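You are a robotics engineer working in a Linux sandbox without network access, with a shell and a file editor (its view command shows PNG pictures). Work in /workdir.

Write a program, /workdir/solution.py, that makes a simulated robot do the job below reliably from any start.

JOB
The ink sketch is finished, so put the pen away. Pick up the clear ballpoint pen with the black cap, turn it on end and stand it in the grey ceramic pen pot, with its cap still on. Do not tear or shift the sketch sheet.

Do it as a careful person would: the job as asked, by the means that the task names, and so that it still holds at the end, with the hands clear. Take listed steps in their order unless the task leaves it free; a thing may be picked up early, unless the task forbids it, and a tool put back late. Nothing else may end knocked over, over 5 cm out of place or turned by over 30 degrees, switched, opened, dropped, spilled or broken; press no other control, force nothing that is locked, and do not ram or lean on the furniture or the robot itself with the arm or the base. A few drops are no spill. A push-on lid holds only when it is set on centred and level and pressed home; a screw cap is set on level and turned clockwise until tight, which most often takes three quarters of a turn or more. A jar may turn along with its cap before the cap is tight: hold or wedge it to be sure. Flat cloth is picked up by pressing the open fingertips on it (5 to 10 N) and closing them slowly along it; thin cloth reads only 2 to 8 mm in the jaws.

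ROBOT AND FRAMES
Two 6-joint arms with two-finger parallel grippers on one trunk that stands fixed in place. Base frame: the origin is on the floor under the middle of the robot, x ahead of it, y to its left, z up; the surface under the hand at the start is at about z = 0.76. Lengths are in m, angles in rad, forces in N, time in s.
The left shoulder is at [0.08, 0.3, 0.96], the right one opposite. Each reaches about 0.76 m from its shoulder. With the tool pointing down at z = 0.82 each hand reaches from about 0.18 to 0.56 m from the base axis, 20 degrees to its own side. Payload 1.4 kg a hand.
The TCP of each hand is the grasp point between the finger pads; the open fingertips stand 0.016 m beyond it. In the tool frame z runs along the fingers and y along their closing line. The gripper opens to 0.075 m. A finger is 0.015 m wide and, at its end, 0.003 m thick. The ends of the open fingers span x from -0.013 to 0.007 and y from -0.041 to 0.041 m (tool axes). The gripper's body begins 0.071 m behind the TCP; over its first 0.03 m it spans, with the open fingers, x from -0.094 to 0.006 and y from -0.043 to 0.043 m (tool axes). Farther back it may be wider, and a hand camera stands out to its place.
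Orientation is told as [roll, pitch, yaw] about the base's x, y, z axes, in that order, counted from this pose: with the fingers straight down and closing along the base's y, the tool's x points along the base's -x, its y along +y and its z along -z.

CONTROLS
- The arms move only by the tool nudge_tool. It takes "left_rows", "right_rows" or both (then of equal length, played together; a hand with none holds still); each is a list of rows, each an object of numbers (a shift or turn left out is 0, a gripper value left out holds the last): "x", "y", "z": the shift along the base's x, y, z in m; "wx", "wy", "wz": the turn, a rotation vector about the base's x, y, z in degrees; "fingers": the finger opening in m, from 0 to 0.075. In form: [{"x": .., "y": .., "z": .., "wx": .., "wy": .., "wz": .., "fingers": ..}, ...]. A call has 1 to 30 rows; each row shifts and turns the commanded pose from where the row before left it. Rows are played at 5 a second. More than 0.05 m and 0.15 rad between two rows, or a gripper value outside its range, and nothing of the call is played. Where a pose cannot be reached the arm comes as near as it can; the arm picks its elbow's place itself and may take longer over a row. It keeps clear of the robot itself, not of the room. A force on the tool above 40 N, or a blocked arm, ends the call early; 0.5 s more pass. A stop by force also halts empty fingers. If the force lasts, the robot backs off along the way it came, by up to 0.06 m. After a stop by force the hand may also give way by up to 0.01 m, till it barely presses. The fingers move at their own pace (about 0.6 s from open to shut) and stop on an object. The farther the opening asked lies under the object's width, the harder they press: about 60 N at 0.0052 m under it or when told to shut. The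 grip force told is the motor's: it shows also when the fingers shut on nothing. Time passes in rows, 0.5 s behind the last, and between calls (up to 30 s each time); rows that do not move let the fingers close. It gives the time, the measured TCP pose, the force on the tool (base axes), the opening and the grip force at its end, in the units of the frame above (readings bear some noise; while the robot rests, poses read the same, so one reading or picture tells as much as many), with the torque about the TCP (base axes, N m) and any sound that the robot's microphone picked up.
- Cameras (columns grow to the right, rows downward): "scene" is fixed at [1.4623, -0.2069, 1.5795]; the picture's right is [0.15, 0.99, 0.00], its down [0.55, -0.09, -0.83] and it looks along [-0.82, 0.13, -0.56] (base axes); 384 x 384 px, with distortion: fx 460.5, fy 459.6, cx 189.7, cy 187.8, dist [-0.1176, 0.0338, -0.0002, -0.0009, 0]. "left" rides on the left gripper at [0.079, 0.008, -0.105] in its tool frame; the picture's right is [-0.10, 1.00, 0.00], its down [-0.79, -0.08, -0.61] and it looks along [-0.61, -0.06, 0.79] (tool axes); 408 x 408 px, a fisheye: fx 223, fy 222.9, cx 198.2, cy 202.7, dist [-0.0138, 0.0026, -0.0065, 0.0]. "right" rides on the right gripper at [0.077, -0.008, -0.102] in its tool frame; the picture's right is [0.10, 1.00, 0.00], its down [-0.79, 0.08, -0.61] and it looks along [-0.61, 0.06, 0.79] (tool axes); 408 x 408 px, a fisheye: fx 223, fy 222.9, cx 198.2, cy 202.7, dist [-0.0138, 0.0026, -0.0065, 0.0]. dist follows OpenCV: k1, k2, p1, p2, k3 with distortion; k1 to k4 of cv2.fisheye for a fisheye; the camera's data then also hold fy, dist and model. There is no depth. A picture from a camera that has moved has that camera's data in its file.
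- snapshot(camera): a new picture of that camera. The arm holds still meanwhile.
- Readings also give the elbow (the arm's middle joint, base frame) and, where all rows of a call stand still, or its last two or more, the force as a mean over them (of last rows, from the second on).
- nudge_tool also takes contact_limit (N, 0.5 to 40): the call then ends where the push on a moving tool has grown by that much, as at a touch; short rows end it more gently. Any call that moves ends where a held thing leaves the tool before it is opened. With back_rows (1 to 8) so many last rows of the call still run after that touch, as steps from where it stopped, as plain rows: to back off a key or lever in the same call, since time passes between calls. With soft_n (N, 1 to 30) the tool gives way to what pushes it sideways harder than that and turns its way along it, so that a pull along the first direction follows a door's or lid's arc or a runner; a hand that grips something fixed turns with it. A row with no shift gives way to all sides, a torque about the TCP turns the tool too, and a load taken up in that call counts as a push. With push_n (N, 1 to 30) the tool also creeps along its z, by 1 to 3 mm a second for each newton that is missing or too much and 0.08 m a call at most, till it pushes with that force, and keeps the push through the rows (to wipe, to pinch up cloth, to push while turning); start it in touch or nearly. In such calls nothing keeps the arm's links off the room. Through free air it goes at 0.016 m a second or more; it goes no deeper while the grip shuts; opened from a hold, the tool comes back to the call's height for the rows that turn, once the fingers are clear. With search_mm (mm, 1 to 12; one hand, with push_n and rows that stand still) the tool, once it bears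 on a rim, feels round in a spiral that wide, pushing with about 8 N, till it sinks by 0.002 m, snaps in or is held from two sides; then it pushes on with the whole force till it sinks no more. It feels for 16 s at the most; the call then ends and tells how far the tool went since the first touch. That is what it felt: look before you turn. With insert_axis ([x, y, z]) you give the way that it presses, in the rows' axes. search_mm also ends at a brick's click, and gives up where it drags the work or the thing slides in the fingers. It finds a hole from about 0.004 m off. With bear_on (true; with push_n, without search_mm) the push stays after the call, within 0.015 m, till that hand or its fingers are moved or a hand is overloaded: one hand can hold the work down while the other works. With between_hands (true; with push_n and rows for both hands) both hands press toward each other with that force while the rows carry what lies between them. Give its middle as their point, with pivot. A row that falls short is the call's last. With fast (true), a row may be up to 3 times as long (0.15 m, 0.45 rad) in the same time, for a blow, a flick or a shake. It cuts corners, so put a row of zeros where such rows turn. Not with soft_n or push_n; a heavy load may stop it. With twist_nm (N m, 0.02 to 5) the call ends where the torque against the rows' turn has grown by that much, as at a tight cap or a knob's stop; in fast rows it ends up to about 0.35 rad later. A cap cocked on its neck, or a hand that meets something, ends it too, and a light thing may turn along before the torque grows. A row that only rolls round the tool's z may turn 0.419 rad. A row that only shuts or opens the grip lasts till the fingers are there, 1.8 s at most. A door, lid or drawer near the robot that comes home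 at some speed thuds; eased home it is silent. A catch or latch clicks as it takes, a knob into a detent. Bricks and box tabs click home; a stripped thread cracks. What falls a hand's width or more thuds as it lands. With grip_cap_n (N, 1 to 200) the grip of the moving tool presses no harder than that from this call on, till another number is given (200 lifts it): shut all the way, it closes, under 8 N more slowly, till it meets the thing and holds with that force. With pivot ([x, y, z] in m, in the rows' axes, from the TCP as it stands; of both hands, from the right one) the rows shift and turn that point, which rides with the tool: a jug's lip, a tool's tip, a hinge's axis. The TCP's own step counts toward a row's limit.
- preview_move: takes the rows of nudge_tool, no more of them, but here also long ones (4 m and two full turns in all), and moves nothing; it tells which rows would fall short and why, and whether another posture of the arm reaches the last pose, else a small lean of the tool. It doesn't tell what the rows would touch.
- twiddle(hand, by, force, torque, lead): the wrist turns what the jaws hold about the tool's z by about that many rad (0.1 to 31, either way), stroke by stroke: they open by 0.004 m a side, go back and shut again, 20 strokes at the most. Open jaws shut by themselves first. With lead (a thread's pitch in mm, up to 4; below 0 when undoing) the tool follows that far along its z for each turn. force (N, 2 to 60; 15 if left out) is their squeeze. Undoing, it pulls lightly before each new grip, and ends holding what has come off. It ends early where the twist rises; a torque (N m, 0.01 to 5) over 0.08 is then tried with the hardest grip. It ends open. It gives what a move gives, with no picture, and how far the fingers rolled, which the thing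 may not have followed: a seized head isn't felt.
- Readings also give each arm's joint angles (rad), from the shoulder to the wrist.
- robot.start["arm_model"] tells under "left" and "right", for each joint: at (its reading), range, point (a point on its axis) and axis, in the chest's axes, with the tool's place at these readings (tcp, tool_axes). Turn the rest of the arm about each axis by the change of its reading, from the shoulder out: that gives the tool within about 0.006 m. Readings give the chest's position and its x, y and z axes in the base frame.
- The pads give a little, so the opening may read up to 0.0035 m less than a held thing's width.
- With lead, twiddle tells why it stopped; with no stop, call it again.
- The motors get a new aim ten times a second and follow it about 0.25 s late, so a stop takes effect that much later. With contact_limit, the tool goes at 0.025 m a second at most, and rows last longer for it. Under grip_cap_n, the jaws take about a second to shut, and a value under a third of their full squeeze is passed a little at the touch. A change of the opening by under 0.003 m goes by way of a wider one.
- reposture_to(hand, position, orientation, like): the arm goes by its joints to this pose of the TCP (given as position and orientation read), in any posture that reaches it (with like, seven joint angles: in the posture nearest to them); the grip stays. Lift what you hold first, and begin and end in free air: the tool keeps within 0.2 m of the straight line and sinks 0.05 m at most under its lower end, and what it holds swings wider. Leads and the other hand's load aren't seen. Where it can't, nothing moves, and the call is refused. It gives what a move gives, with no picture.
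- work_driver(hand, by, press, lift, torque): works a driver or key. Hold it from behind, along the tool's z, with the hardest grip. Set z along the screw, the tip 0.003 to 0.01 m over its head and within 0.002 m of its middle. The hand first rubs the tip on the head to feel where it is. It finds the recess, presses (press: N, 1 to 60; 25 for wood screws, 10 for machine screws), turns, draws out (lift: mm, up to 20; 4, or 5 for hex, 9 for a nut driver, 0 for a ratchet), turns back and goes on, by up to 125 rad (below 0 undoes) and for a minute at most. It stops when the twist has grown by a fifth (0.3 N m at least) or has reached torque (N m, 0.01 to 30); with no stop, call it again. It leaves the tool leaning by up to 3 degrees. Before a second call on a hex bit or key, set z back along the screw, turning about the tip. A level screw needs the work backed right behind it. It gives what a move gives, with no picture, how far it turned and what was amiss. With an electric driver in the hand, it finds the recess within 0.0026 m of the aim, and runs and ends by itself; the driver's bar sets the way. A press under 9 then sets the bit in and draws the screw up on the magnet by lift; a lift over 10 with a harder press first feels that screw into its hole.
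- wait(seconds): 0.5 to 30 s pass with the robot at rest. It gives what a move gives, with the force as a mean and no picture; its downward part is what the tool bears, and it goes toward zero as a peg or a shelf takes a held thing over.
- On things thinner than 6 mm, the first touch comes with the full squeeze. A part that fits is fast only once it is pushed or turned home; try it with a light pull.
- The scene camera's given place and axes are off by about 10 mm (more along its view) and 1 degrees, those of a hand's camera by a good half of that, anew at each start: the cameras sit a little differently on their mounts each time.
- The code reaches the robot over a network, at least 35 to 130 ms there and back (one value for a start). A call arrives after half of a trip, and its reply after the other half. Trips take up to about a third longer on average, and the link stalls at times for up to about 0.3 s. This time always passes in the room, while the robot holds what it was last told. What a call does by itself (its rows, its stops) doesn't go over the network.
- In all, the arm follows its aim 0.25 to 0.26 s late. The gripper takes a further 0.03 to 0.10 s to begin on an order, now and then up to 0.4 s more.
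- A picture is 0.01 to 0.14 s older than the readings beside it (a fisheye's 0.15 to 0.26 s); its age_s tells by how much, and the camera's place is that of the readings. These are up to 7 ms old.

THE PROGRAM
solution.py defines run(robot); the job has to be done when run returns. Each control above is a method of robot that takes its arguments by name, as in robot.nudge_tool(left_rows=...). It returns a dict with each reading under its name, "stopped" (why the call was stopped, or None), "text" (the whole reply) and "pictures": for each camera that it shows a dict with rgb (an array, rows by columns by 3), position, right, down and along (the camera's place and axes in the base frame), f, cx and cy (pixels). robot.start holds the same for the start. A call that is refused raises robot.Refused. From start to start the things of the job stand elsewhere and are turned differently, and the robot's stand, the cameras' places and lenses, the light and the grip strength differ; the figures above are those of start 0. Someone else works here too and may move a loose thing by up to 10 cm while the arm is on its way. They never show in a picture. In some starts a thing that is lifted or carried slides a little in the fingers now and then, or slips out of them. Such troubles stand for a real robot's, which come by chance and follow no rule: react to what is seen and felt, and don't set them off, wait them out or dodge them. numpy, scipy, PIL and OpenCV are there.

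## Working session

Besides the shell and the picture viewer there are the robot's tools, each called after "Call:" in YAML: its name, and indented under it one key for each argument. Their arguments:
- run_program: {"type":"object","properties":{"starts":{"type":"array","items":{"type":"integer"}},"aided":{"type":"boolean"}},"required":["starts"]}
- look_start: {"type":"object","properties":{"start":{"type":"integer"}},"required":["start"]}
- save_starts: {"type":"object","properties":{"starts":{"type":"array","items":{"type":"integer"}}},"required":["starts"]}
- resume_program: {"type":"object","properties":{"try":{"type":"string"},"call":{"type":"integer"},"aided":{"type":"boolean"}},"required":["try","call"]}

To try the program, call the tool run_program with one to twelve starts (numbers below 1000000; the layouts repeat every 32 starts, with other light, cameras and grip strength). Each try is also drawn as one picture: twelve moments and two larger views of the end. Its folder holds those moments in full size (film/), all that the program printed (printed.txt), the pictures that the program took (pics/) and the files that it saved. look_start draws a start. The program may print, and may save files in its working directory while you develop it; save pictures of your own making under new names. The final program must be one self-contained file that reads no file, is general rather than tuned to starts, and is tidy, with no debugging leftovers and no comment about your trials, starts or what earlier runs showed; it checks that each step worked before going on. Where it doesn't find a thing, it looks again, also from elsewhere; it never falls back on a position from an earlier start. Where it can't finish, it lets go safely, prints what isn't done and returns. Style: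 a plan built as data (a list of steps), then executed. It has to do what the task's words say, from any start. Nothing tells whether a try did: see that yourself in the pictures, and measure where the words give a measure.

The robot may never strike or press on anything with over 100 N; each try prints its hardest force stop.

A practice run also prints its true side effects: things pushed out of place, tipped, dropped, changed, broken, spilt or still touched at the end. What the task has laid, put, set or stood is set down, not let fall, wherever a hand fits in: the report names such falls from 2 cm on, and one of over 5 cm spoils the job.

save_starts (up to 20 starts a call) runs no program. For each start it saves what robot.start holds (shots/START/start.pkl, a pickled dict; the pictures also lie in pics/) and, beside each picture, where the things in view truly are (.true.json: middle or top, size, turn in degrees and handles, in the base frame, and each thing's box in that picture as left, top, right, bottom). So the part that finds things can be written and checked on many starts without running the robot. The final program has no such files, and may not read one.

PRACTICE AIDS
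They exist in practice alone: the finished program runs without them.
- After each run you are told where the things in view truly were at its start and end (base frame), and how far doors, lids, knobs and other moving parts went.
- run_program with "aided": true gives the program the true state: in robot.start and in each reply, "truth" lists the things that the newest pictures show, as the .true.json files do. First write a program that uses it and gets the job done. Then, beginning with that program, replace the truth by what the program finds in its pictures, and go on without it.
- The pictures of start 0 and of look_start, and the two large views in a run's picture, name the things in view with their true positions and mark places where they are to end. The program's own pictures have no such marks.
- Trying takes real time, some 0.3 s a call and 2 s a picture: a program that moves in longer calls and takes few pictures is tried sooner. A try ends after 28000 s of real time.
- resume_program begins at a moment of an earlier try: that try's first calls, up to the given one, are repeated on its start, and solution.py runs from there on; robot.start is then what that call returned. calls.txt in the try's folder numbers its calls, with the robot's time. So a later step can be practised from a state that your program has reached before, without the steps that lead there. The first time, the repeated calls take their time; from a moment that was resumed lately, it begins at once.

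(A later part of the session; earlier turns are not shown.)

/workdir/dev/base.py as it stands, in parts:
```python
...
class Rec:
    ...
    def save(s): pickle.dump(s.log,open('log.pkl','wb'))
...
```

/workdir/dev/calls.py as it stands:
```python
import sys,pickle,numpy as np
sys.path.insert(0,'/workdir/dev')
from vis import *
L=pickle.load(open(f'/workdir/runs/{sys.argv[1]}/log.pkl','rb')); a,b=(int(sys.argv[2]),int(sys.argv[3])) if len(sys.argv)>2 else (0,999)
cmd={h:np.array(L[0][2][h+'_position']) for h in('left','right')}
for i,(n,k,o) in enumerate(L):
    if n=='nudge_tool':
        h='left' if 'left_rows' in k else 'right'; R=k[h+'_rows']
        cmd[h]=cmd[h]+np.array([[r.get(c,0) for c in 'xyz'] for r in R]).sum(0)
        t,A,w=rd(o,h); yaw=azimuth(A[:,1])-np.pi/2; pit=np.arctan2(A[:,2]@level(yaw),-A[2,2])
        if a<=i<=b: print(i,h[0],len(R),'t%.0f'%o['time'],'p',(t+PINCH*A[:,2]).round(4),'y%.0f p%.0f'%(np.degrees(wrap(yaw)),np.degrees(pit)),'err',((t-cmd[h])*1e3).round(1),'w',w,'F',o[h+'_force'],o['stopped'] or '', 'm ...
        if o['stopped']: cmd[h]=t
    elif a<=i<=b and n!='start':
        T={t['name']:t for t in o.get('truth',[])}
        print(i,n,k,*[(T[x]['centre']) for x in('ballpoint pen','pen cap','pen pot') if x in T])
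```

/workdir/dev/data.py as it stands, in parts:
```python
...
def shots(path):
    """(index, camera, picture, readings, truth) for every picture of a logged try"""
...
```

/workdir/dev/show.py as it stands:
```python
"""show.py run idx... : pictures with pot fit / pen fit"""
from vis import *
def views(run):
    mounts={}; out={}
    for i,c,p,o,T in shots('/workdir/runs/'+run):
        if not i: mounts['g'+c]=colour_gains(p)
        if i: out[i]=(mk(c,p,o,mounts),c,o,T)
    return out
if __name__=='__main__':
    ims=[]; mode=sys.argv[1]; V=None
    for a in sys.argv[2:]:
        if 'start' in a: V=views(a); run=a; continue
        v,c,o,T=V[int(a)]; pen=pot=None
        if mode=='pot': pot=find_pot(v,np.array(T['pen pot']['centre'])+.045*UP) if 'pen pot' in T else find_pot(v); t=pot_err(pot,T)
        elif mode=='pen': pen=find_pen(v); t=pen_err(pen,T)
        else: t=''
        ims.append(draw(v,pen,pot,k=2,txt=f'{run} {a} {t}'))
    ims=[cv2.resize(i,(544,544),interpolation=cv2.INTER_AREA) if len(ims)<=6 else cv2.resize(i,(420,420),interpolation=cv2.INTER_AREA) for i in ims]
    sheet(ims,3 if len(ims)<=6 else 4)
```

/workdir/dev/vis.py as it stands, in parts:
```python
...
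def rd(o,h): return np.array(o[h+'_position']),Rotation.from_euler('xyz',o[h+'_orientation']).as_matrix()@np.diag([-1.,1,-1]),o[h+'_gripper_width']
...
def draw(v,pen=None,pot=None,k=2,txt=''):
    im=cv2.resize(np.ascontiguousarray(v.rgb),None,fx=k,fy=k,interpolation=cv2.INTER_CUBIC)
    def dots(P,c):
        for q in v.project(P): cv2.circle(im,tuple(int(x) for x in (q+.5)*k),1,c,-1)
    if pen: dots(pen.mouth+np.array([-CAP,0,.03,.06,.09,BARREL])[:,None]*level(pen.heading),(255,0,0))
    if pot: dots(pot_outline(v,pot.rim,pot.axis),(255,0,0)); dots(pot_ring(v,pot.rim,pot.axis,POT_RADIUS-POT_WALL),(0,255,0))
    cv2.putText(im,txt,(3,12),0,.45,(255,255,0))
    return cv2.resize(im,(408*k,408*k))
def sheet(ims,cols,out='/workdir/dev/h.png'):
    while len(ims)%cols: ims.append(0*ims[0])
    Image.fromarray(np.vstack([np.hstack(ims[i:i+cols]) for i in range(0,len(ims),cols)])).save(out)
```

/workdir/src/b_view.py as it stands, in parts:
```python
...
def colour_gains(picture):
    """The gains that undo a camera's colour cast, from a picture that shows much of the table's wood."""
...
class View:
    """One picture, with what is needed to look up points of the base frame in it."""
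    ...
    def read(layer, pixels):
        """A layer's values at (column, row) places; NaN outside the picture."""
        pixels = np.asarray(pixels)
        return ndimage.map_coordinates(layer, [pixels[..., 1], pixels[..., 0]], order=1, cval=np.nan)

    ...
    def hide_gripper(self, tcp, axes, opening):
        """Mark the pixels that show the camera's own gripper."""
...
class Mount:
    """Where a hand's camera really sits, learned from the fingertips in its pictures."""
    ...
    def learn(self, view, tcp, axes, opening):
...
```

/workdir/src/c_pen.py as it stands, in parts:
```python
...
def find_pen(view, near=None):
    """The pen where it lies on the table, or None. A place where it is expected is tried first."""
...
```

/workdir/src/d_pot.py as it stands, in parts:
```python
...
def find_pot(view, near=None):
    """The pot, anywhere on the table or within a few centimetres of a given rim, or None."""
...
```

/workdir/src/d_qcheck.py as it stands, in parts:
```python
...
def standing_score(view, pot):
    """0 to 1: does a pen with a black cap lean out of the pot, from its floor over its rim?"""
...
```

Call:
run_program:
  starts: [31,27,29,30,880005]
  aided: true

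```text
start 31: the program ran to its end; ended at 763 s after 382 calls; force stops 0; side effects: none; picture: runs/036_start31/film.png
truly, at the start (base frame, m): ballpoint pen middle [0.462, 0.141, 0.765], turned -51.0 degrees; pen pot middle [0.383, -0.287, 0.805], turned 0.0 degrees; model stand middle [0.469, 0.639, 0.43], turned 0.0 degrees; curtain ring middle [0.435, 0.435, 0.839], slid to 0.0 (shut 0.0, open -0.226); curtain ring middle [0.355, 0.435, 0.839], slid to 0.0 (shut 0.0, open -0.15); pen cap middle [0.434, 0.207, 0.766], turned -50.0 degrees; block magnet middle [0.41, 0.19, 0.763], turned 3.0 degrees; curtain ring middle [0.295, 0.435, 0.839], slid to -0.0 (shut 0.0, open -0.094); block magnet middle [0.414, -0.137, 0.763], turned 24.0 degrees; curtain ring middle [0.253, 0.435, 0.839], slid to -0.0 (shut 0.0, open -0.056); wing nut middle [0.283, -0.12, 0.816], turned 0.0 degrees; washer middle [0.283, -0.12, 0.804], turned 0.0 degrees; washer middle [0.283, -0.12, 0.802], turned 0.0 degrees; hex lock nut middle [0.283, -0.12, 0.797], turned 0.0 degrees; curtain ring middle [0.21, 0.435, 0.839], slid to -0.0 (shut 0.0, open -0.017); push pin middle [0.645, 0.197, 0.773], turned 0.0 degrees
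truly, at the end (base frame, m): pen pot middle [0.383, -0.287, 0.805], turned 0.0 degrees; model stand middle [0.469, 0.639, 0.43], turned 0.0 degrees; pen cap middle [0.334, -0.294, 0.886], turned 142.0 degrees; curtain ring middle [0.295, 0.435, 0.839], slid to -0.0 (shut 0.0, open -0.094); curtain ring middle [0.355, 0.435, 0.839], slid to 0.0 (shut 0.0, open -0.15); curtain ring middle [0.253, 0.435, 0.839], slid to -0.0 (shut 0.0, open -0.056); curtain ring middle [0.21, 0.435, 0.839], slid to -0.0 (shut 0.0, open -0.017); curtain ring middle [0.435, 0.435, 0.839], slid to 0.0 (shut 0.0, open -0.226); curtain ring middle [0.518, 0.435, 0.839], slid to 0.0 (shut 0.0, open -0.305); wing nut middle [0.283, -0.12, 0.816], turned 0.0 degrees; washer middle [0.283, -0.12, 0.804], turned 0.0 degrees; washer middle [0.283, -0.12, 0.802], turned 0.0 degrees; block magnet middle [0.41, 0.189, 0.763], turned 3.0 degrees; curtain ring middle [0.596, 0.435, 0.839], slid to 0.0 (shut 0.0, open -0.379); pebble middle [0.445, 0.665, 0.917], turned 40.0 degrees; curtain ring middle [0.66, 0.435, 0.839], slid to 0.0 (shut 0.0, open -0.439)
truly, parts that move: curtain ring slides from 0 (shut) to -226 (open) mm: 0 at the start, 0 to 0 on the way, 0 at the end; curtain ring slides from 0 (shut) to -150 (open) mm: 0 at the start, 0 to 0 on the way, 0 at the end; curtain ring slides from 0 (shut) to -94 (open) mm: -0 at the start, -0 to -0 on the way, -0 at the end; curtain ring slides from 0 (shut) to -56 (open) mm: -0 at the start, -0 to -0 on the way, -0 at the end; curtain ring slides from 0 (shut) to -17 (open) mm: -0 at the start, -0 to -0 on the way, -0 at the end; curtain ring slides from 0 (shut) to -305 (open) mm: 0 at the start, 0 to 0 on the way, 0 at the end; curtain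 ring slides from 0 (shut) to -379 (open) mm: 0 at the start, 0 to 0 on the way, 0 at the end; model turntable turns from 0 (shut) to 90 (open) degrees: 0 at the start, 0 to 0 on the way, 0 at the end
setback: the right hand did not finish its move (out of reach)
setback: no way to take the pen to the pot was found
setback: no way to take the pen to the pot was found
setback: no way to take the pen to the pot was found
setback: no way to take the pen to the pot was found
setback: no way to take the pen to the pot was found
setback: no way to take the pen to the pot was found
setback: no way to take the pen to the pot was found
setback: no way to take the pen to the pot was found
setback: no way to take the pen to the pot was found
not done: the pen does not stand in the pot

start 27: the program ran to its end; ended at 218 s after 158 calls; force stops 0; side effects: none; picture: runs/036_start27/film.png
truly, at the start (base frame, m): ballpoint pen middle [0.512, 0.141, 0.765], turned -51.0 degrees; pen pot middle [0.397, -0.249, 0.805], turned -91.0 degrees; model stand middle [0.519, 0.639, 0.43], turned 0.0 degrees; curtain ring middle [0.405, 0.435, 0.839], slid to 0.0 (shut 0.0, open -0.15); curtain ring middle [0.345, 0.435, 0.839], slid to -0.0 (shut 0.0, open -0.094); curtain ring middle [0.485, 0.435, 0.839], slid to 0.0 (shut 0.0, open -0.226); curtain ring middle [0.303, 0.435, 0.839], slid to -0.0 (shut 0.0, open -0.056); pen cap middle [0.484, 0.207, 0.766], turned -50.0 degrees; block magnet middle [0.46, 0.19, 0.763], turned 3.0 degrees; curtain ring middle [0.26, 0.435, 0.839], slid to -0.0 (shut 0.0, open -0.017); wing nut middle [0.333, -0.12, 0.816], turned 0.0 degrees; washer middle [0.333, -0.12, 0.804], turned 0.0 degrees; washer middle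 [0.333, -0.12, 0.802], turned 0.0 degrees; hex lock nut middle [0.333, -0.12, 0.797], turned 0.0 degrees; block magnet middle [0.464, -0.137, 0.763], turned 24.0 degrees; curtain ring middle [0.568, 0.435, 0.839], slid to 0.0 (shut 0.0, open -0.305)
truly, at the end (base frame, m): ballpoint pen middle [0.398, -0.259, 0.826], turned 42.0 degrees; pen pot middle [0.397, -0.249, 0.805], turned -91.0 degrees; model stand middle [0.519, 0.639, 0.43], turned 0.0 degrees; pen cap middle [0.399, -0.297, 0.887], turned 42.0 degrees; curtain ring middle [0.345, 0.435, 0.839], slid to -0.0 (shut 0.0, open -0.094); curtain ring middle [0.405, 0.435, 0.839], slid to 0.0 (shut 0.0, open -0.15); curtain ring middle [0.485, 0.435, 0.839], slid to 0.0 (shut 0.0, open -0.226); wing nut middle [0.333, -0.12, 0.816], turned 0.0 degrees; washer middle [0.333, -0.12, 0.804], turned 0.0 degrees; washer middle [0.333, -0.12, 0.802], turned 0.0 degrees; hex lock nut middle [0.333, -0.12, 0.797], turned 0.0 degrees; block magnet middle [0.464, -0.137, 0.763], turned 24.0 degrees; pebble middle [0.495, 0.665, 0.917], turned 40.0 degrees; block magnet middle [0.457, 0.031, 0.763], turned 76.0 degrees; model turntable middle [0.45, 0.699, 0.901], turned to 0.0 degrees (shut 0.0, open 90.0)
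truly, parts that move: curtain ring slides from 0 (shut) to -150 (open) mm: 0 at the start, 0 to 0 on the way, 0 at the end; curtain ring slides from 0 (shut) to -94 (open) mm: -0 at the start, -0 to -0 on the way, -0 at the end; curtain ring slides from 0 (shut) to -226 (open) mm: 0 at the start, 0 to 0 on the way, 0 at the end; curtain ring slides from 0 (shut) to -56 (open) mm: -0 at the start, -0 to -0 on the way, -0 at the end; curtain ring slides from 0 (shut) to -17 (open) mm: -0 at the start, -0 to -0 on the way, -0 at the end; curtain ring slides from 0 (shut) to -305 (open) mm: 0 at the start, 0 to 0 on the way, 0 at the end; curtain ring slides from 0 (shut) to -379 (open) mm: 0 at the start, 0 to 0 on the way, 0 at the end; curtain ring slides from 0 (shut) to -439 (open) mm: 0 at the start, 0 to 0 on the way, 0 at the end
the pen stands in the pot

start 29: the program ran to its end; ended at 207 s after 161 calls; force stops 0; side effects: none; picture: runs/036_start29/film.png
truly, at the start (base frame, m): ballpoint pen middle [0.512, 0.141, 0.765], turned -51.0 degrees; pen pot middle [0.394, -0.247, 0.805], turned -75.0 degrees; model stand middle [0.519, 0.639, 0.43], turned 0.0 degrees; curtain ring middle [0.405, 0.435, 0.839], slid to 0.0 (shut 0.0, open -0.15); curtain ring middle [0.345, 0.435, 0.839], slid to -0.0 (shut 0.0, open -0.094); curtain ring middle [0.485, 0.435, 0.839], slid to 0.0 (shut 0.0, open -0.226); curtain ring middle [0.303, 0.435, 0.839], slid to -0.0 (shut 0.0, open -0.056); pen cap middle [0.484, 0.207, 0.766], turned -50.0 degrees; block magnet middle [0.46, 0.19, 0.763], turned 3.0 degrees; curtain ring middle [0.26, 0.435, 0.839], slid to -0.0 (shut 0.0, open -0.017); wing nut middle [0.333, -0.12, 0.816],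 turned 0.0 degrees; washer middle [0.333, -0.12, 0.804], turned 0.0 degrees; washer middle [0.333, -0.12, 0.802], turned 0.0 degrees; hex lock nut middle [0.333, -0.12, 0.797], turned 0.0 degrees; block magnet middle [0.464, -0.137, 0.763], turned 24.0 degrees; curtain ring middle [0.646, 0.435, 0.839], slid to 0.0 (shut 0.0, open -0.379)
truly, at the end (base frame, m): ballpoint pen middle [0.385, -0.24, 0.826], turned -1.0 degrees; pen pot middle [0.394, -0.247, 0.805], turned -75.0 degrees; model stand middle [0.519, 0.639, 0.43], turned 0.0 degrees; pen cap middle [0.365, -0.207, 0.887], turned -1.0 degrees; curtain ring middle [0.303, 0.435, 0.839], slid to -0.0 (shut 0.0, open -0.056); curtain ring middle [0.345, 0.435, 0.839], slid to -0.0 (shut 0.0, open -0.094); curtain ring middle [0.26, 0.435, 0.839], slid to -0.0 (shut 0.0, open -0.017); curtain ring middle [0.405, 0.435, 0.839], slid to 0.0 (shut 0.0, open -0.15); curtain ring middle [0.485, 0.435, 0.839], slid to 0.0 (shut 0.0, open -0.226); wing nut middle [0.333, -0.12, 0.816], turned 0.0 degrees; washer middle [0.333, -0.12, 0.804], turned 0.0 degrees; washer middle [0.333, -0.12, 0.802], turned 0.0 degrees; hex lock nut middle [0.333, -0.12, 0.797], turned 0.0 degrees; curtain ring middle [0.568, 0.435, 0.839], slid to 0.0 (shut 0.0, open -0.305); block magnet middle [0.464, -0.137, 0.763], turned 24.0 degrees; model turntable middle [0.45, 0.699, 0.901], turned to 0.0 degrees (shut 0.0, open 90.0)
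truly, parts that move: curtain ring slides from 0 (shut) to -150 (open) mm: 0 at the start, 0 to 0 on the way, 0 at the end; curtain ring slides from 0 (shut) to -94 (open) mm: -0 at the start, -0 to -0 on the way, -0 at the end; curtain ring slides from 0 (shut) to -226 (open) mm: 0 at the start, 0 to 0 on the way, 0 at the end; curtain ring slides from 0 (shut) to -56 (open) mm: -0 at the start, -0 to -0 on the way, -0 at the end; curtain ring slides from 0 (shut) to -17 (open) mm: -0 at the start, -0 to -0 on the way, -0 at the end; curtain ring slides from 0 (shut) to -379 (open) mm: 0 at the start, 0 to 0 on the way, 0 at the end; curtain ring slides from 0 (shut) to -305 (open) mm: 0 at the start, 0 to 0 on the way, 0 at the end; model turntable turns from 0 (shut) to 90 (open) degrees: 0 at the start, 0 to 0 on the way, 0 at the end
the pen stands in the pot

start 30: the program ran to its end; ended at 353 s after 215 calls; force stops 0; side effects: none; picture: runs/036_start30/film.png
truly, at the start (base frame, m): ballpoint pen middle [0.462, 0.141, 0.765], turned -51.0 degrees; pen pot middle [0.36, -0.232, 0.805], turned -163.0 degrees; model stand middle [0.469, 0.639, 0.43], turned 0.0 degrees; curtain ring middle [0.435, 0.435, 0.839], slid to 0.0 (shut 0.0, open -0.226); curtain ring middle [0.355, 0.435, 0.839], slid to 0.0 (shut 0.0, open -0.15); pen cap middle [0.434, 0.207, 0.766], turned -50.0 degrees; block magnet middle [0.41, 0.19, 0.763], turned 3.0 degrees; curtain ring middle [0.295, 0.435, 0.839], slid to -0.0 (shut 0.0, open -0.094); curtain ring middle [0.518, 0.435, 0.839], slid to 0.0 (shut 0.0, open -0.305); curtain ring middle [0.253, 0.435, 0.839], slid to -0.0 (shut 0.0, open -0.056); block magnet middle [0.414, -0.137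, 0.763], turned 24.0 degrees; wing nut middle [0.283, -0.12, 0.816], turned 0.0 degrees; washer middle [0.283, -0.12, 0.804], turned 0.0 degrees; washer middle [0.283, -0.12, 0.802], turned 0.0 degrees; hex lock nut middle [0.283, -0.12, 0.797], turned 0.0 degrees; curtain ring middle [0.596, 0.435, 0.839], slid to 0.0 (shut 0.0, open -0.379)
truly, at the end (base frame, m): ballpoint pen middle [0.355, -0.241, 0.826], turned 146.0 degrees; pen pot middle [0.36, -0.232, 0.805], turned -163.0 degrees; model stand middle [0.469, 0.639, 0.43], turned 0.0 degrees; pen cap middle [0.33, -0.271, 0.886], turned 146.0 degrees; curtain ring middle [0.295, 0.435, 0.839], slid to -0.0 (shut 0.0, open -0.094); curtain ring middle [0.355, 0.435, 0.839], slid to 0.0 (shut 0.0, open -0.15); curtain ring middle [0.253, 0.435, 0.839], slid to -0.0 (shut 0.0, open -0.056); curtain ring middle [0.21, 0.435, 0.839], slid to -0.0 (shut 0.0, open -0.017); curtain ring middle [0.435, 0.435, 0.839], slid to 0.0 (shut 0.0, open -0.226); curtain ring middle [0.518, 0.435, 0.839], slid to 0.0 (shut 0.0, open -0.305); wing nut middle [0.283, -0.12, 0.816], turned 0.0 degrees; block magnet middle [0.41, 0.19, 0.763], turned 3.0 degrees; washer middle [0.283, -0.12, 0.804], turned 0.0 degrees; curtain ring middle [0.596, 0.435, 0.839], slid to 0.0 (shut 0.0, open -0.379); pebble middle [0.445, 0.665, 0.917], turned 40.0 degrees; curtain ring middle [0.66, 0.435, 0.839], slid to 0.0 (shut 0.0, open -0.439)
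truly, parts that move: curtain ring slides from 0 (shut) to -226 (open) mm: 0 at the start, 0 to 0 on the way, 0 at the end; curtain ring slides from 0 (shut) to -150 (open) mm: 0 at the start, 0 to 0 on the way, 0 at the end; curtain ring slides from 0 (shut) to -94 (open) mm: -0 at the start, -0 to -0 on the way, -0 at the end; curtain ring slides from 0 (shut) to -305 (open) mm: 0 at the start, 0 to 0 on the way, 0 at the end; curtain ring slides from 0 (shut) to -56 (open) mm: -0 at the start, -0 to -0 on the way, -0 at the end; curtain ring slides from 0 (shut) to -379 (open) mm: 0 at the start, 0 to 0 on the way, 0 at the end; model turntable turns from 0 (shut) to 90 (open) degrees: 0 at the start, 0 to 0 on the way, 0 at the end; curtain ring slides from 0 (shut) to -439 (open) mm: 0 at the start, 0 to 0 on the way, 0 at the end
setback: the pen is not seen in the pot
setback: no way to take the pen to the pot was found
the pen stands in the pot

start 880005: the program ran to its end; ended at 259 s after 210 calls; force stops 0; side effects: none; picture: runs/036_start880005/film.png
truly, at the start (base frame, m): ballpoint pen middle [0.263, 0.391, 0.765], turned -6.0 degrees; pen pot middle [0.548, 0.016, 0.805], turned 26.0 degrees; sketch sheet middle [0.389, 0.354, 0.76], its own corners [[0.432, 0.149, 0.76], [0.601, 0.318, 0.76], [0.354, 0.566, 0.76], [0.177, 0.389, 0.76]], 100% lying open; block magnet middle [0.301, 0.275, 0.763], turned 121.0 degrees; block magnet middle [0.425, 0.16, 0.763], turned 69.0 degrees; push pin middle [0.595, 0.319, 0.773], turned 45.0 degrees; wing nut middle [0.32, 0.08, 0.816], turned 45.0 degrees; washer middle [0.32, 0.08, 0.804], turned 45.0 degrees; washer middle [0.32, 0.08, 0.802], turned 45.0 degrees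; hex lock nut middle [0.32, 0.08, 0.797], turned 45.0 degrees; pen cap middle [0.196, 0.418, 0.766], turned -5.0 degrees; push pin middle [0.352, 0.56, 0.773], turned 45.0 degrees; push pin middle [0.574, 0.547, 0.769], turned -65.0 degrees; pin dish middle [0.573, 0.559, 0.767], turned 45.0 degrees; eraser middle [0.675, 0.463, 0.766], turned 115.0 degrees; push pin middle [0.571, 0.57, 0.769], turned 150.0 degrees
truly, at the end (base frame, m): ballpoint pen middle [0.54, 0.024, 0.826], turned 33.0 degrees; pen pot middle [0.548, 0.016, 0.805], turned 26.0 degrees; block magnet middle [0.301, 0.275, 0.763], turned 121.0 degrees; sketch sheet middle [0.389, 0.354, 0.76], its own corners [[0.432, 0.149, 0.76], [0.601, 0.318, 0.76], [0.354, 0.566, 0.76], [0.177, 0.389, 0.76]], 100% lying open; wing nut middle [0.32, 0.08, 0.816], turned 45.0 degrees; washer middle [0.32, 0.08, 0.804], turned 45.0 degrees; washer middle [0.32, 0.08, 0.802], turned 45.0 degrees; hex lock nut middle [0.32, 0.08, 0.797], turned 45.0 degrees; pen cap middle [0.511, 0.049, 0.887], turned 33.0 degrees; pin dish middle [0.573, 0.559, 0.767], turned 45.0 degrees
truly, parts that move: desk lamp switch turns from -22 (shut) to 22 (open) degrees: -22 at the start, -22 to -22 on the way, -22 at the end; curtain ring slides from 0 (shut) to -226 (open) mm: 0 at the start, 0 to 0 on the way, 0 at the end; curtain ring slides from 0 (shut) to -305 (open) mm: 0 at the start, 0 to 0 on the way, 0 at the end; desk lamp arm turns from 0 (shut) to 120 (open) degrees: 0 at the start, 0 to 0 on the way, 0 at the end
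setback: the pot is not where it was seen
the pen stands in the pot
```

```bash
cd /workdir/dev; for s in 31 30 880005 27 29; do echo == $s; cut -c1-220 ../runs/036_start$s/notes.txt | grep -v 'pen seen' | head -40; done
```

```text
== 31
[10] pick: left hand
[10]    {'grip': Grip(to_tip=0.09, tip_side=False, lean=np.float64(0.3490658503988659))}
[34]   table error 2.9
[46] lay: left hand
[46]    {'place': Pen(mouth=array([0.336, 0.008, 0.765]), heading=np.float64(-1.3962634015954636), score=1.0)}
[64]   lay error 5.1
[67] pick: right hand
[67]    {'grip': Grip(to_tip=0.09, tip_side=True, lean=np.float64(0.3490658503988659))}
[92]   table error 1.9
[102] stand: right hand
[102]    {}
[105]   pot seen (array([ 0.383, -0.284,  0.856]), 0.88)
[108]   pot seen (array([ 0.381, -0.284,  0.854]), 0.84)
[128]   pot seen (array([ 0.381, -0.285,  0.856]), 0.86)
[128]   entry blocked False off [ -0.   1. -26.]
[128]   enters: inside 0.54 (8) before -0.02 (26) off -0.0010
[149]   floor [ 6. -0. -1.]
[156] setback: the right hand did not finish its move (out of reach)
[182] setback: no way to take the pen to the pot was found
[207] setback: no way to take the pen to the pot was found
[232] setback: no way to take the pen to the pot was found
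[257] setback: no way to take the pen to the pot was found
[282] setback: no way to take the pen to the pot was found
[307] setback: no way to take the pen to the pot was found
[332] setback: no way to take the pen to the pot was found
[357] setback: no way to take the pen to the pot was found
[382] setback: no way to take the pen to the pot was found
[382] park: left hand
[382]    {}
[382] park: right hand
[382]    {}
[382] park: left hand
[382]    {}
[382] park: right hand
[382]    {}
[382] park: left hand
[382]    {}
[382] park: right hand
[382]    {}
[382] not done: the pen does not stand in the pot
== 30
[10] pick: left hand
[10]    {'grip': Grip(to_tip=0.09, tip_side=False, lean=np.float64(0.0))}
[36]   table error 0.1
[47] lay: left hand
[47]    {'place': Pen(mouth=array([0.352, 0.104, 0.765]), heading=np.float64(-1.7453292519943295), score=1.0)}
[66]   lay error 0.6
[69] pick: left hand
[69]    {'grip': Grip(to_tip=0.09, tip_side=True, lean=np.float64(0.3490658503988659))}
[94]   table error 4.1
[107] stand: left hand
[107]    {}
[110]   pot seen (array([ 0.358, -0.245,  0.869]), 0.99)
[113]   pot seen (array([ 0.356, -0.243,  0.87 ]), 0.74)
[133]   pot seen (array([ 0.355, -0.243,  0.869]), 0.75)
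[133]   entry blocked False off [  1.   1. -25.]
[133]   enters: inside 0.46 (10) before -0.03 (19) off -0.0010
[152]   floor [ 3. -3. -0.]
[158] confirm: left hand
[158]    {}
[160]   standing (0.79, np.float64(0.6))
[160] setback: the pen is not seen in the pot
[187] setback: no way to take the pen to the pot was found
[212] confirm: right hand
[212]    {}
[214]   standing (0.85, np.float64(1.0))
[214] park: right hand
[214]    {}
[215] the pen stands in the pot
== 880005
[10] pick: left hand
[10]    {'grip': Grip(to_tip=0.04, tip_side=False, lean=np.float64(0.0))}
[37]   table error 0.1
[49] lay: left hand
[49]    {'place': Pen(mouth=array([0.432, 0.12 , 0.765]), heading=np.float64(0.6981317007977318), score=1.0)}
[69]   lay error -0.7
[72] pick: left hand
[72]    {'grip': Grip(to_tip=0.09, tip_side=True, lean=np.float64(0.3490658503988659))}
[98]   table error 1.1
[110] stand: left hand
[110]    {}
[112]   pot seen (array([0.553, 0.028, 0.838]), 0.86)
[115]   pot seen (array([0.56 , 0.025, 0.832]), 0.68)
[135]   pot seen False
[135] setback: the pot is not where it was seen
[137] stand: left hand
[137]    {}
[139]   pot seen (array([0.551, 0.028, 0.838]), 0.85)
[142]   pot seen (array([0.559, 0.023, 0.832]), 0.69)
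[161]   pot seen (array([0.559, 0.022, 0.828]), 0.56)
[161]   entry blocked False off [  1.   0. -21.]
[161]   enters: inside -0.02 (8) before -0.02 (19) off -0.0005
[181]   pot seen (array([0.56 , 0.02 , 0.837]), 0.62)
[181]   entry blocked False off [ -1.   3. -35.]
[181]   enters: inside 0.64 (3) before -0.02 (52) off -0.0010
[201]   floor [ 2.  1. -3.]
[207] confirm: left hand
[207]    {}
[209]   standing (0.68, np.float64(1.0))
[209] park: left hand
[209]    {}
[210] the pen stands in the pot
== 27
[10] pick: left hand
[10]    {'grip': Grip(to_tip=0.09, tip_side=False, lean=np.float64(0.17453292519943295))}
[34]   table error 2.8
[45] lay: left hand
[45]    {'place': Pen(mouth=array([0.4  , 0.088, 0.765]), heading=np.float64(-1.7453292519943295), score=1.0)}
[64]   lay error 2.7
[67] pick: left hand
[67]    {'grip': Grip(to_tip=0.09, tip_side=True, lean=np.float64(0.3490658503988659))}
[91]   table error 5.3
[104] stand: left hand
[104]    {}
[107]   pot seen (array([ 0.39 , -0.27 ,  0.876]), 0.98)
[109]   pot seen (array([ 0.391, -0.267,  0.874]), 0.98)
[113]   pot seen (array([ 0.39 , -0.265,  0.876]), 0.82)
[133]   pot seen (array([ 0.389, -0.264,  0.874]), 0.81)
[133]   entry blocked False off [  1.  -1. -23.]
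[133]   enters: inside 0.60 (10) before -0.08 (16) off 0.0000
[147]   floor [ 2. -1.  8.]
[153] confirm: left hand
[153]    {}
[155]   standing (0.72, np.float64(0.49))
[157]   standing (0.82, np.float64(1.0))
[157] park: left hand
[157]    {}
[158] the pen stands in the pot
== 29
[10] pick: left hand
[10]    {'grip': Grip(to_tip=0.09, tip_side=False, lean=np.float64(0.0))}
[35]   table error 0.3
[46] lay: left hand
[46]    {'place': Pen(mouth=array([0.368, 0.088, 0.765]), heading=np.float64(-1.7453292519943295), score=1.0)}
[65]   lay error 0.5
[68] pick: left hand
[68]    {'grip': Grip(to_tip=0.09, tip_side=True, lean=np.float64(0.3490658503988659))}
[94]   table error 0.6
[107] stand: left hand
[107]    {}
[110]   pot seen (array([ 0.406, -0.239,  0.846]), 0.86)
[113]   pot seen (array([ 0.409, -0.242,  0.843]), 0.8)
[135]   pot seen (array([ 0.409, -0.243,  0.846]), 0.77)
[135]   entry blocked False off [ -0.   0. -29.]
[135]   enters: inside 0.28 (8) before -0.07 (30) off -0.0005
[152]   floor [ 1. -3.  2.]
[158] confirm: left hand
[158]    {}
[160]   standing (0.9, np.float64(1.0))
[160] park: left hand
[160]    {}
[161] the pen stands in the pot
```

```bash
cd /workdir/dev; python calls.py 036_start31 148 160 | cut -c1-400; python - <<'E'
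import pickle
L=pickle.load(open('/workdir/runs/036_start31/log.pkl','rb'))
for i in (154,155,156): print(L[i][2]['text']); print()
E
cat > t_false.py <<'E'
from show import *
run=sys.argv[1]; a,b=int(sys.argv[2]),int(sys.argv[3]); V=views(run); ims=[]
for i,(v,c,o,T) in V.items():
    if a<=i<=b:
        pen=find_pen(v); pot=find_pot(v)
        print(i,c,pen and (pen.mouth.round(3),round(np.degrees(pen.heading)),round(pen.score,2)),pot and (pot.rim.round(3),round(pot.score,2),round(standing_score(v,pot),2)))
        if pen: ims.append(cv2.resize(draw(v,pen,pot,txt=f'{i} {c}'),(544,544),interpolation=cv2.INTER_AREA))
if ims: sheet(ims[:6],3)
E
python t_false.py 036_start31 156 182; cp h.png m0.png; python t_false.py 036_start30 160 212; cp h.png m1.png
```

```text
148 r 2 t200 p [ 0.3832 -0.2821  0.8586] y-32 p72 err [ 7.2  0.3 13. ] w 0.0065 F [-1.9, -0.9, 6.4]  m0.017
149 r 2 t201 p [ 0.3833 -0.2826  0.8591] y-32 p72 err [ 7.3 -0.2  9.5] w 0.0065 F [1.9, 0.5, -4.4]  m0.017
150 snapshot {'camera': 'right'} [0.389, -0.285, 0.837] [0.383, -0.288, 0.908] [0.383, -0.287, 0.805]
151 r 2 t202 p [ 0.38   -0.2829  0.8593] y-31 p71 err [ 4.1 -0.5  3.9] w 0.0065 F [0.2, 0.2, -2.8]  m0.016
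152 r 3 t204 p [ 0.3771 -0.283   0.855 ] y-31 p70 err [ 1.2 -0.7 -0.2] w 0.0205 F [0.1, -0.4, -1.6]  m0.014
153 r 6 t205 p [ 0.3729 -0.2849  0.8734] y-31 p70 err [-2.9 -2.5 -1.7] w 0.0205 F [-0.5, -0.8, -3.0]  m0.018
154 r 3 t207 p [ 0.3731 -0.2849  0.8735] y-31 p70 err [-2.7 -2.6 -1.6] w 0.0335 F [0.6, 0.9, -1.9]  m0.018
155 r 11 t209 p [ 0.313  -0.2486  0.8956] y-30 p69 err [ 17.9 -14.4 -13.7] w 0.0335 F [1.3, -1.7, -2.9]  m0.006 right hand out of reach, approached as far as the arm can: row 8 (row 8: the arm would meet the robot's body; short by 0.005 m and 0.0 rad)
156 r 7 t211 p [ 0.354 -0.265  0.894] y-31 p71 err [ 20.1 -11.5  -5.3] w 0.0335 F [-1.5, 1.8, 2.1]  m0.027
157 r 4 t212 p [ 0.3506 -0.2678  0.9398] y-31 p71 err [ 16.8 -14.3 -12.6] w 0.0335 F [-0.2, 0.1, -1.7]  m0.045
158 r 13 t216 p [ 0.3815 -0.2478  1.0548] y-1 p33 err [ 19.2 -12.2  -8.9] w 0.0335 F [-3.3, 1.3, -1.6]  m0.059
159 snapshot {'camera': 'right'} [0.373, -0.288, 0.826] [0.334, -0.294, 0.886] [0.383, -0.287, 0.805]
160 r 12 t220 p [ 0.3408 -0.1189  1.0347] y34 p13 err [ 18.5 -13.4  -9. ] w 0.0335 F [-3.7, -2.5, -2.6]  m0.016
time: 206.8
left_position: [0.3194, 0.3304, 1.0116]
left_orientation: [0.007, -0.202, -0.002]
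left_force: [-0.8, -0.5, -0.5]
left_mean force: [0.05, -0.2, -0.28]
left_moment: [0.05, -0.03, 0.01]
left_gripper_width: 0.0335
left_grip_force: 0.2
left_joint angles: [-0.108, -0.054, 0.0, 1.737, 1.257, 1.555, -0.106]
left_elbow: [0.0661, 0.3008, 1.2239]
right_position: [0.3635, -0.2791, 0.8777]
right_orientation: [-0.04, -1.216, -0.501]
right_force: [0.6, 0.9, -1.9]
right_mean force: [0.9, 0.78, -2.44]
right_moment: [-0.02, -0.04, -0.06]
right_gripper_width: 0.0335
right_grip_force: 0.1
right_joint angles: [0.475, -0.087, 0.0, 2.838, -0.567, 2.496, 0.497]
right_elbow: [0.057, -0.3011, 1.2233]
right joints allow a turn about the tool's z of: [1.571, -2.618]
chest position: [0.0, -0.0001, 0.9601]
chest axes: [[1.0, 0.0, 0.0], [0.0, 1.0, 0.0], [0.0, 0.0, 1.0]]

time: 209.0
left_position: [0.3194, 0.3304, 1.0116]
left_orientation: [0.007, -0.203, 0.0]
left_force: [-0.1, 0.2, -0.3]
left_moment: [0.05, -0.03, -0.04]
left_gripper_width: 0.0335
left_grip_force: 0.0
left_joint angles: [-0.108, -0.054, 0.0, 1.737, 1.257, 1.555, -0.106]
left_elbow: [0.0661, 0.3008, 1.2239]
right_position: [0.3033, -0.2429, 0.8998]
right_orientation: [-0.045, -1.21, -0.487]
right_force: [1.3, -1.7, -2.9]
right_moment: [0.08, 0.05, 0.05]
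right_gripper_width: 0.0335
right_grip_force: 0.0
right_joint angles: [0.81, -0.325, 0.0, 2.756, 0.176, 2.719, 0.979]
right_elbow: [0.0161, -0.3461, 1.2101]
right hand out of reach, approached as far as the arm can: row 8 (row 8: the arm would meet the robot's body; short by 0.005 m and 0.0 rad)
right joints allow a turn about the tool's z of: [1.047, 0.0]
chest position: [0.0, -0.0001, 0.9601]
chest axes: [[1.0, 0.0, 0.0], [0.0, 1.0, 0.0], [0.0, 0.0, 1.0]]

time: 211.0
left_position: [0.3194, 0.3304, 1.0116]
left_orientation: [0.007, -0.203, 0.0]
left_force: [0.2, -0.4, -1.7]
left_moment: [0.04, -0.02, 0.02]
left_gripper_width: 0.0335
left_grip_force: 0.0
left_joint angles: [-0.108, -0.054, 0.0, 1.737, 1.257, 1.555, -0.106]
left_elbow: [0.0661, 0.3008, 1.2239]
right_position: [0.3442, -0.2592, 0.8979]
right_orientation: [0.072, -1.241, -0.614]
right_force: [-1.5, 1.8, 2.1]
right_moment: [-0.01, -0.02, -0.06]
right_gripper_width: 0.0335
right_grip_force: 0.1
right_joint angles: [0.614, -0.234, 0.0, 2.815, -0.312, 2.615, 0.653]
right_elbow: [0.0263, -0.324, 1.2172]
right joints allow a turn about the tool's z of: [1.396, -2.967]
chest position: [0.0, -0.0001, 0.9601]
chest axes: [[1.0, 0.0, 0.0], [0.0, 1.0, 0.0], [0.0, 0.0, 1.0]]

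159 right (array([0.951, 0.131, 0.765]), 5, 0.65) (array([ 0.389, -0.289,  0.86 ]), 0.83, np.float64(0.55))
161 right None (array([ 0.398, -0.276,  0.852]), 0.98, np.float64(1.0))
164 left None (array([ 0.385, -0.286,  0.833]), 0.96, np.float64(0.04))
166 left None None
168 left None None
170 left None (array([ 0.384, -0.295,  0.845]), 0.99, np.float64(1.0))
172 left None None
174 left None None
176 right None None
178 right None (array([ 0.387, -0.282,  0.852]), 0.98, np.float64(0.51))
180 right (array([0.925, 0.198, 0.765]), 4, 0.81) None
182 scene None (array([ 0.39 , -0.27 ,  0.841]), 0.99, np.float64(0.3))
160 left None None
164 right None (array([ 0.368, -0.234,  0.856]), 0.84, np.float64(0.84))
166 right None (array([ 0.361, -0.233,  0.857]), 1.0, np.float64(1.0))
169 left None (array([ 0.38 , -0.241,  0.86 ]), 1.0, np.float64(0.03))
171 left None None
173 left None None
175 left None None
177 left None None
179 left None None
181 right None (array([0.477, 0.323, 0.847]), 0.61, np.float64(0.11))
183 right None (array([ 0.366, -0.245,  0.845]), 0.98, np.float64(0.86))
185 right (array([0.792, 0.221, 0.765]), -156, 0.55) None
187 scene None None
189 right None (array([ 0.368, -0.234,  0.855]), 0.83, np.float64(0.63))
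191 right None (array([ 0.362, -0.233,  0.857]), 0.99, np.float64(0.64))
194 left None (array([ 0.38 , -0.243,  0.859]), 1.0, np.float64(0.04))
196 left None None
198 left None None
200 left None (array([ 0.37 , -0.239,  0.866]), 1.0, np.float64(0.8))
202 left None None
204 left None None
206 right None None
208 right None (array([ 0.365, -0.244,  0.846]), 0.98, np.float64(0.77))
210 right None None
212 scene None None
```

```bash
cd /workdir/dev; python - <<'E'
from PIL import Image
import numpy as np
a=Image.open('m0.png').crop((0,0,1088,544)); b=Image.open('m1.png').crop((0,0,544,544))
im=Image.new('RGB',(1632,544)); im.paste(a,(0,0)); im.paste(b,(1088,0)); im.save('m2.png')
E
python show.py pot 036_start30 160 036_start27 155 157 036_start880005 135 161 181
```

```text
(no output)
```

View /workdir/dev/m2.png

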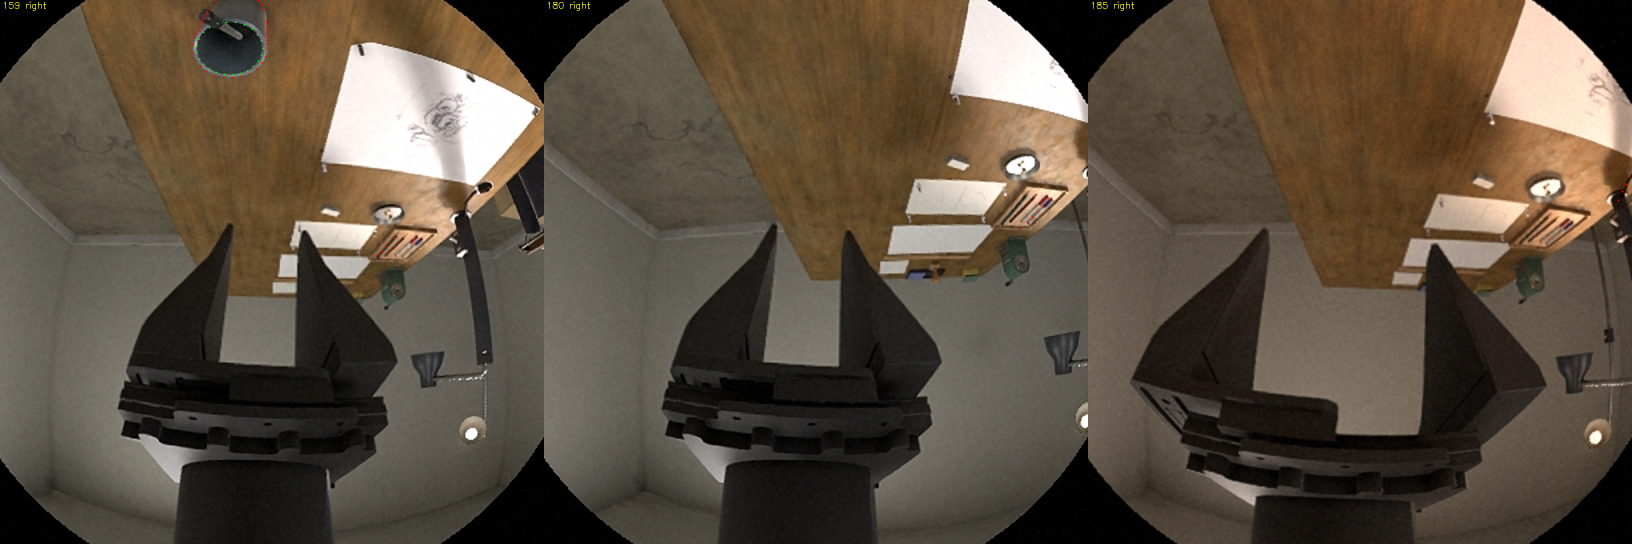

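View /workdir/dev/h.png

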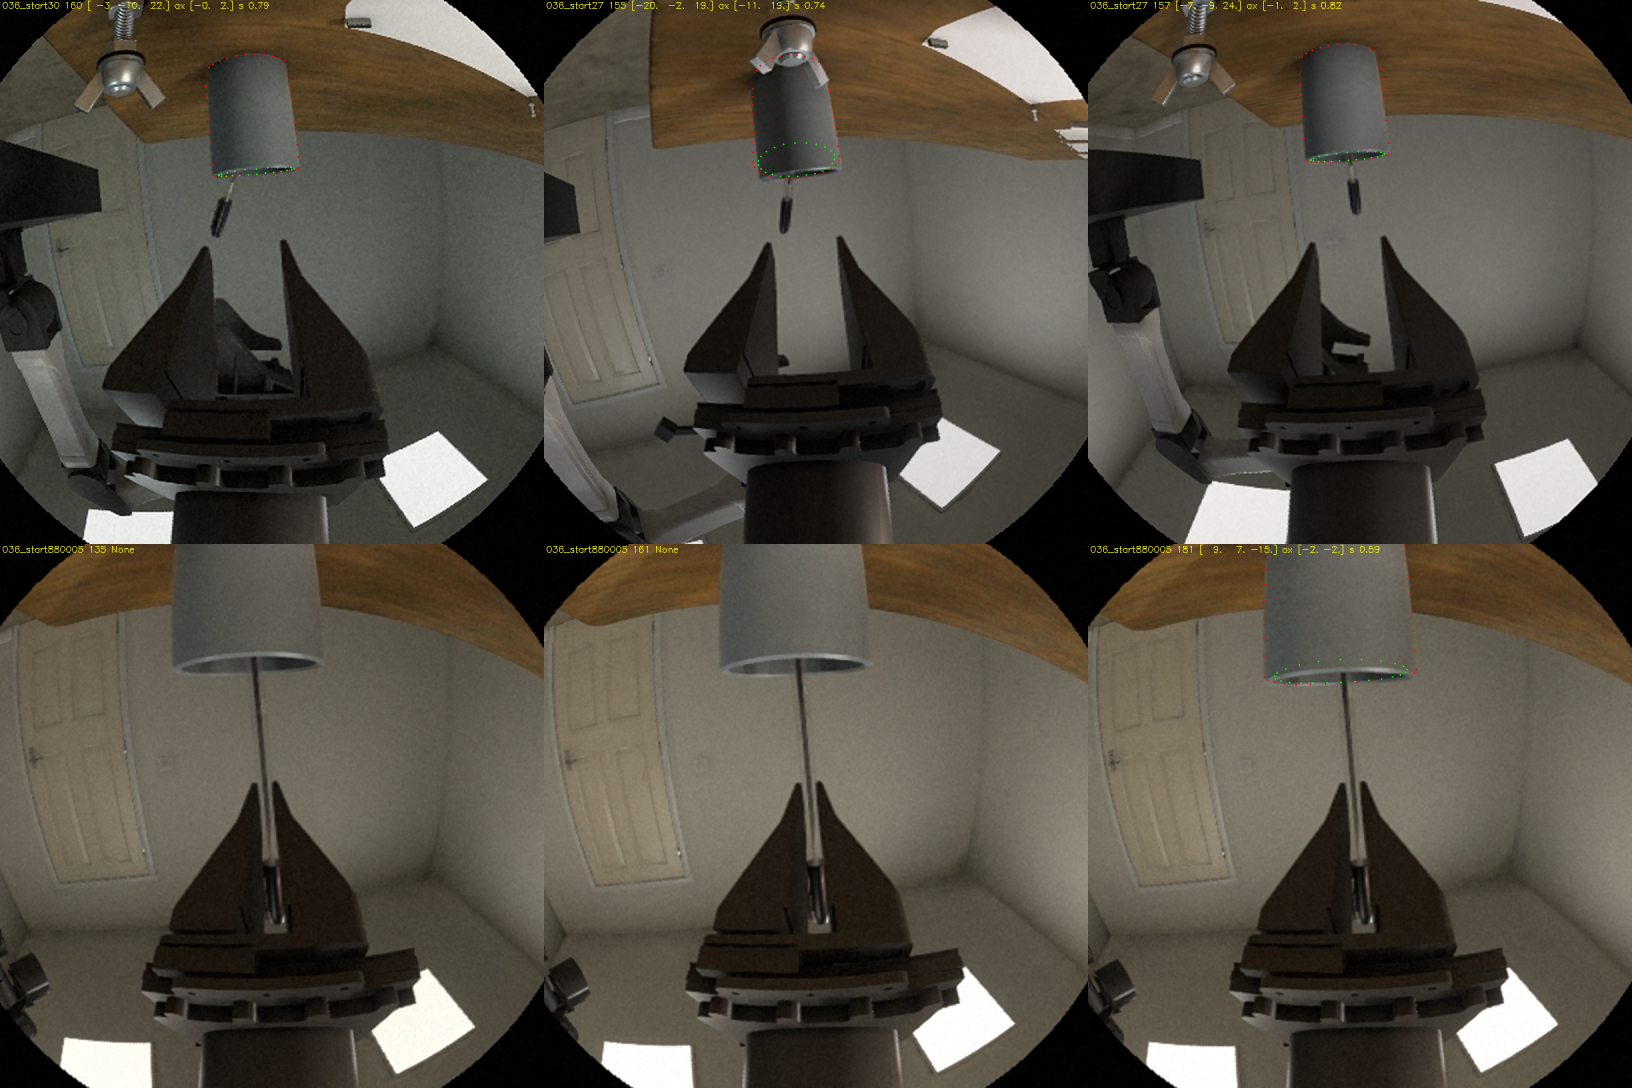

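```bash
cd /workdir/dev; nproc; cat t_stand2.py | head -40; cat t_moved.py | head -40; cat data.py; ls -d ../runs/*/log.pkl | wc -l
```

```text
2
from show import *
import re
from multiprocessing import Pool
def one(run):
    notes=open(f'/workdir/runs/{run}/notes.txt').read()
    idx=[int(i) for i in re.findall(r'\[(\d+)\]\s+standing \(',notes)]
    if not idx: return []
    L=pickle.load(open(f'/workdir/runs/{run}/log.pkl','rb')); R=[]
    ok=run not in('017_start13','023_start11','023_start13','023_start15','023_start17')
    mounts={}
    for i,(n,k,o) in enumerate(L):
        if n!='snapshot': last=o; continue
        o={**last,**o}
        c=k['camera']
        if i not in idx and (c=='scene' or (c in mounts and mounts[c].count>=6)): continue
        v=mk(c,o['pictures'][c],o,mounts)
        if i in idx[:9]:
            t,A,w=rd(o,c); pot=find_pot(v,near=(t+0.122*unit(A[:,2]*[1,1,0]))*[1,1,0]+[0,0,.85]) or find_pot(v)
            R.append((ok,round(float(standing_score(v,pot)),2) if pot else None,run,i))
    return R
if __name__=='__main__':
    runs=[f.split('/')[-2] for pat in sys.argv[1:] for f in sorted(glob.glob(f'/workdir/runs/{pat}*/log.pkl'))]
    R=[r for X in Pool(2).map(one,runs) for r in X]
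    print('no pot',[r for r in R if r[1] is None]); R=[r for r in R if r[1] is not None]
    print('true',sum(r[0] for r in R),sorted(r[1:] for r in R if r[0])[:8]); print('false',sum(not r[0] for r in R),sorted((r[1:] for r in R if not r[0]),reverse=True)[:8])
from t_map import *
from multiprocessing import Pool
def one(r):
    vs,pen,pot,T=survey(r); rng=np.random.default_rng(1); out=[]
    table=TableMap([vs[:2],vs[2:]],pen,{'left':[],'right':[]})
    for k in range(12):
        a=k*np.pi/6; d=0.1*level(a)
        p=Pen(pen.mouth+d,pen.heading+np.radians(rng.uniform(-30,30)),1.)
        pl=make_plan(p,pot,table,None,False)
        if not pl: out.append(('pen',k*30,p.mouth[:2].round(2),round(np.degrees(p.heading))))
        q=pot._replace(rim=pot.rim+d)
        pl=make_plan(pen,q,table,None,False)
        if not pl: out.append(('pot',k*30,q.rim[:2].round(2)))
    return r,pen.mouth[:2].round(2),pot.rim[:2].round(2),out
if __name__=='__main__':
    with Pool(4) as P:
        for x in P.map(one,sys.argv[1:]): print(*x)
import pickle,glob,os,json,numpy as np
def shots(path):
    """(index, camera, picture, readings, truth) for every picture of a logged try"""
    L=pickle.load(open(path+'/log.pkl','rb')); last=None; out=[]
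    for i,(n,k,o) in enumerate(L):
        if 'left_position' in o: last=o
        for c,p in o.get('pictures',{}).items():
            out.append((i,c,p,last,{t['name']:t for t in o.get('truth',[])}))
    return out
128
```

```bash
cd /workdir/dev; cat > mkset.py <<'E'
"""cache the looks at the pot (pictures with their learned mount and gains)"""
from vis import *
import re
from multiprocessing import Pool
def one(run):
    notes=open(f'/workdir/runs/{run}/notes.txt').read()
    seen=[int(i) for i in re.findall(r'\[(\d+)\]\s+pot seen',notes)]; ent=[int(i) for i in re.findall(r'\[(\d+)\]\s+enters',notes)]
    conf=[int(i) for i in re.findall(r'\[(\d+)\]\s+standing',notes)]
    floor=[int(i) for i in re.findall(r'\[(\d+)\]\s+floor',notes)]
    mounts={}; out=[]
    for i,c,p,o,T in shots('/workdir/runs/'+run):
        if c=='scene': continue
        if not i: mounts['g'+c]=colour_gains(p); continue
        m=mounts.setdefault(c,Mount()); t,A,w=rd(o,c)
        if m.count<6 and w>=0.025: m.learn(View(p,mounts['g'+c]),t,A,w)
        kind='enter' if i in ent else 'seen' if i in seen else 'confirm' if i in conf else 'survey' if i<=11 else 'later' if floor and i>floor[-1]+4 else None
        if kind: out.append(dict(run=run,i=i,c=c,p=p,t=t,A=A,w=w,shift=m.shift,g=mounts['g'+c],kind=kind,T=T))
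    return out
def view_of(d):
    v=View(d['p'],d['g']); v.place=v.place+d['A']@d['shift']; v.hide_gripper(d['t'],d['A'],d['w']); v.rgb=d['p']['rgb']; return v
if __name__=='__main__':
    runs=[f.split('/')[-2] for pat in sys.argv[1:] for f in sorted(glob.glob(f'/workdir/runs/{pat}*/log.pkl'))]
    R=[x for X in Pool(2).map(one,runs) for x in X]; pickle.dump(R,open('/tmp/potset.pkl','wb'))
    from collections import Counter; print(len(runs),Counter(d['kind'] for d in R))
E
time python mkset.py 015 016 018 022 027 032 033 034 036
```

```text
70 Counter({'survey': 280, 'seen': 153, 'later': 121, 'confirm': 68, 'enter': 67})
real	0m44.719s
user	1m8.220s
sys	0m16.442s
```

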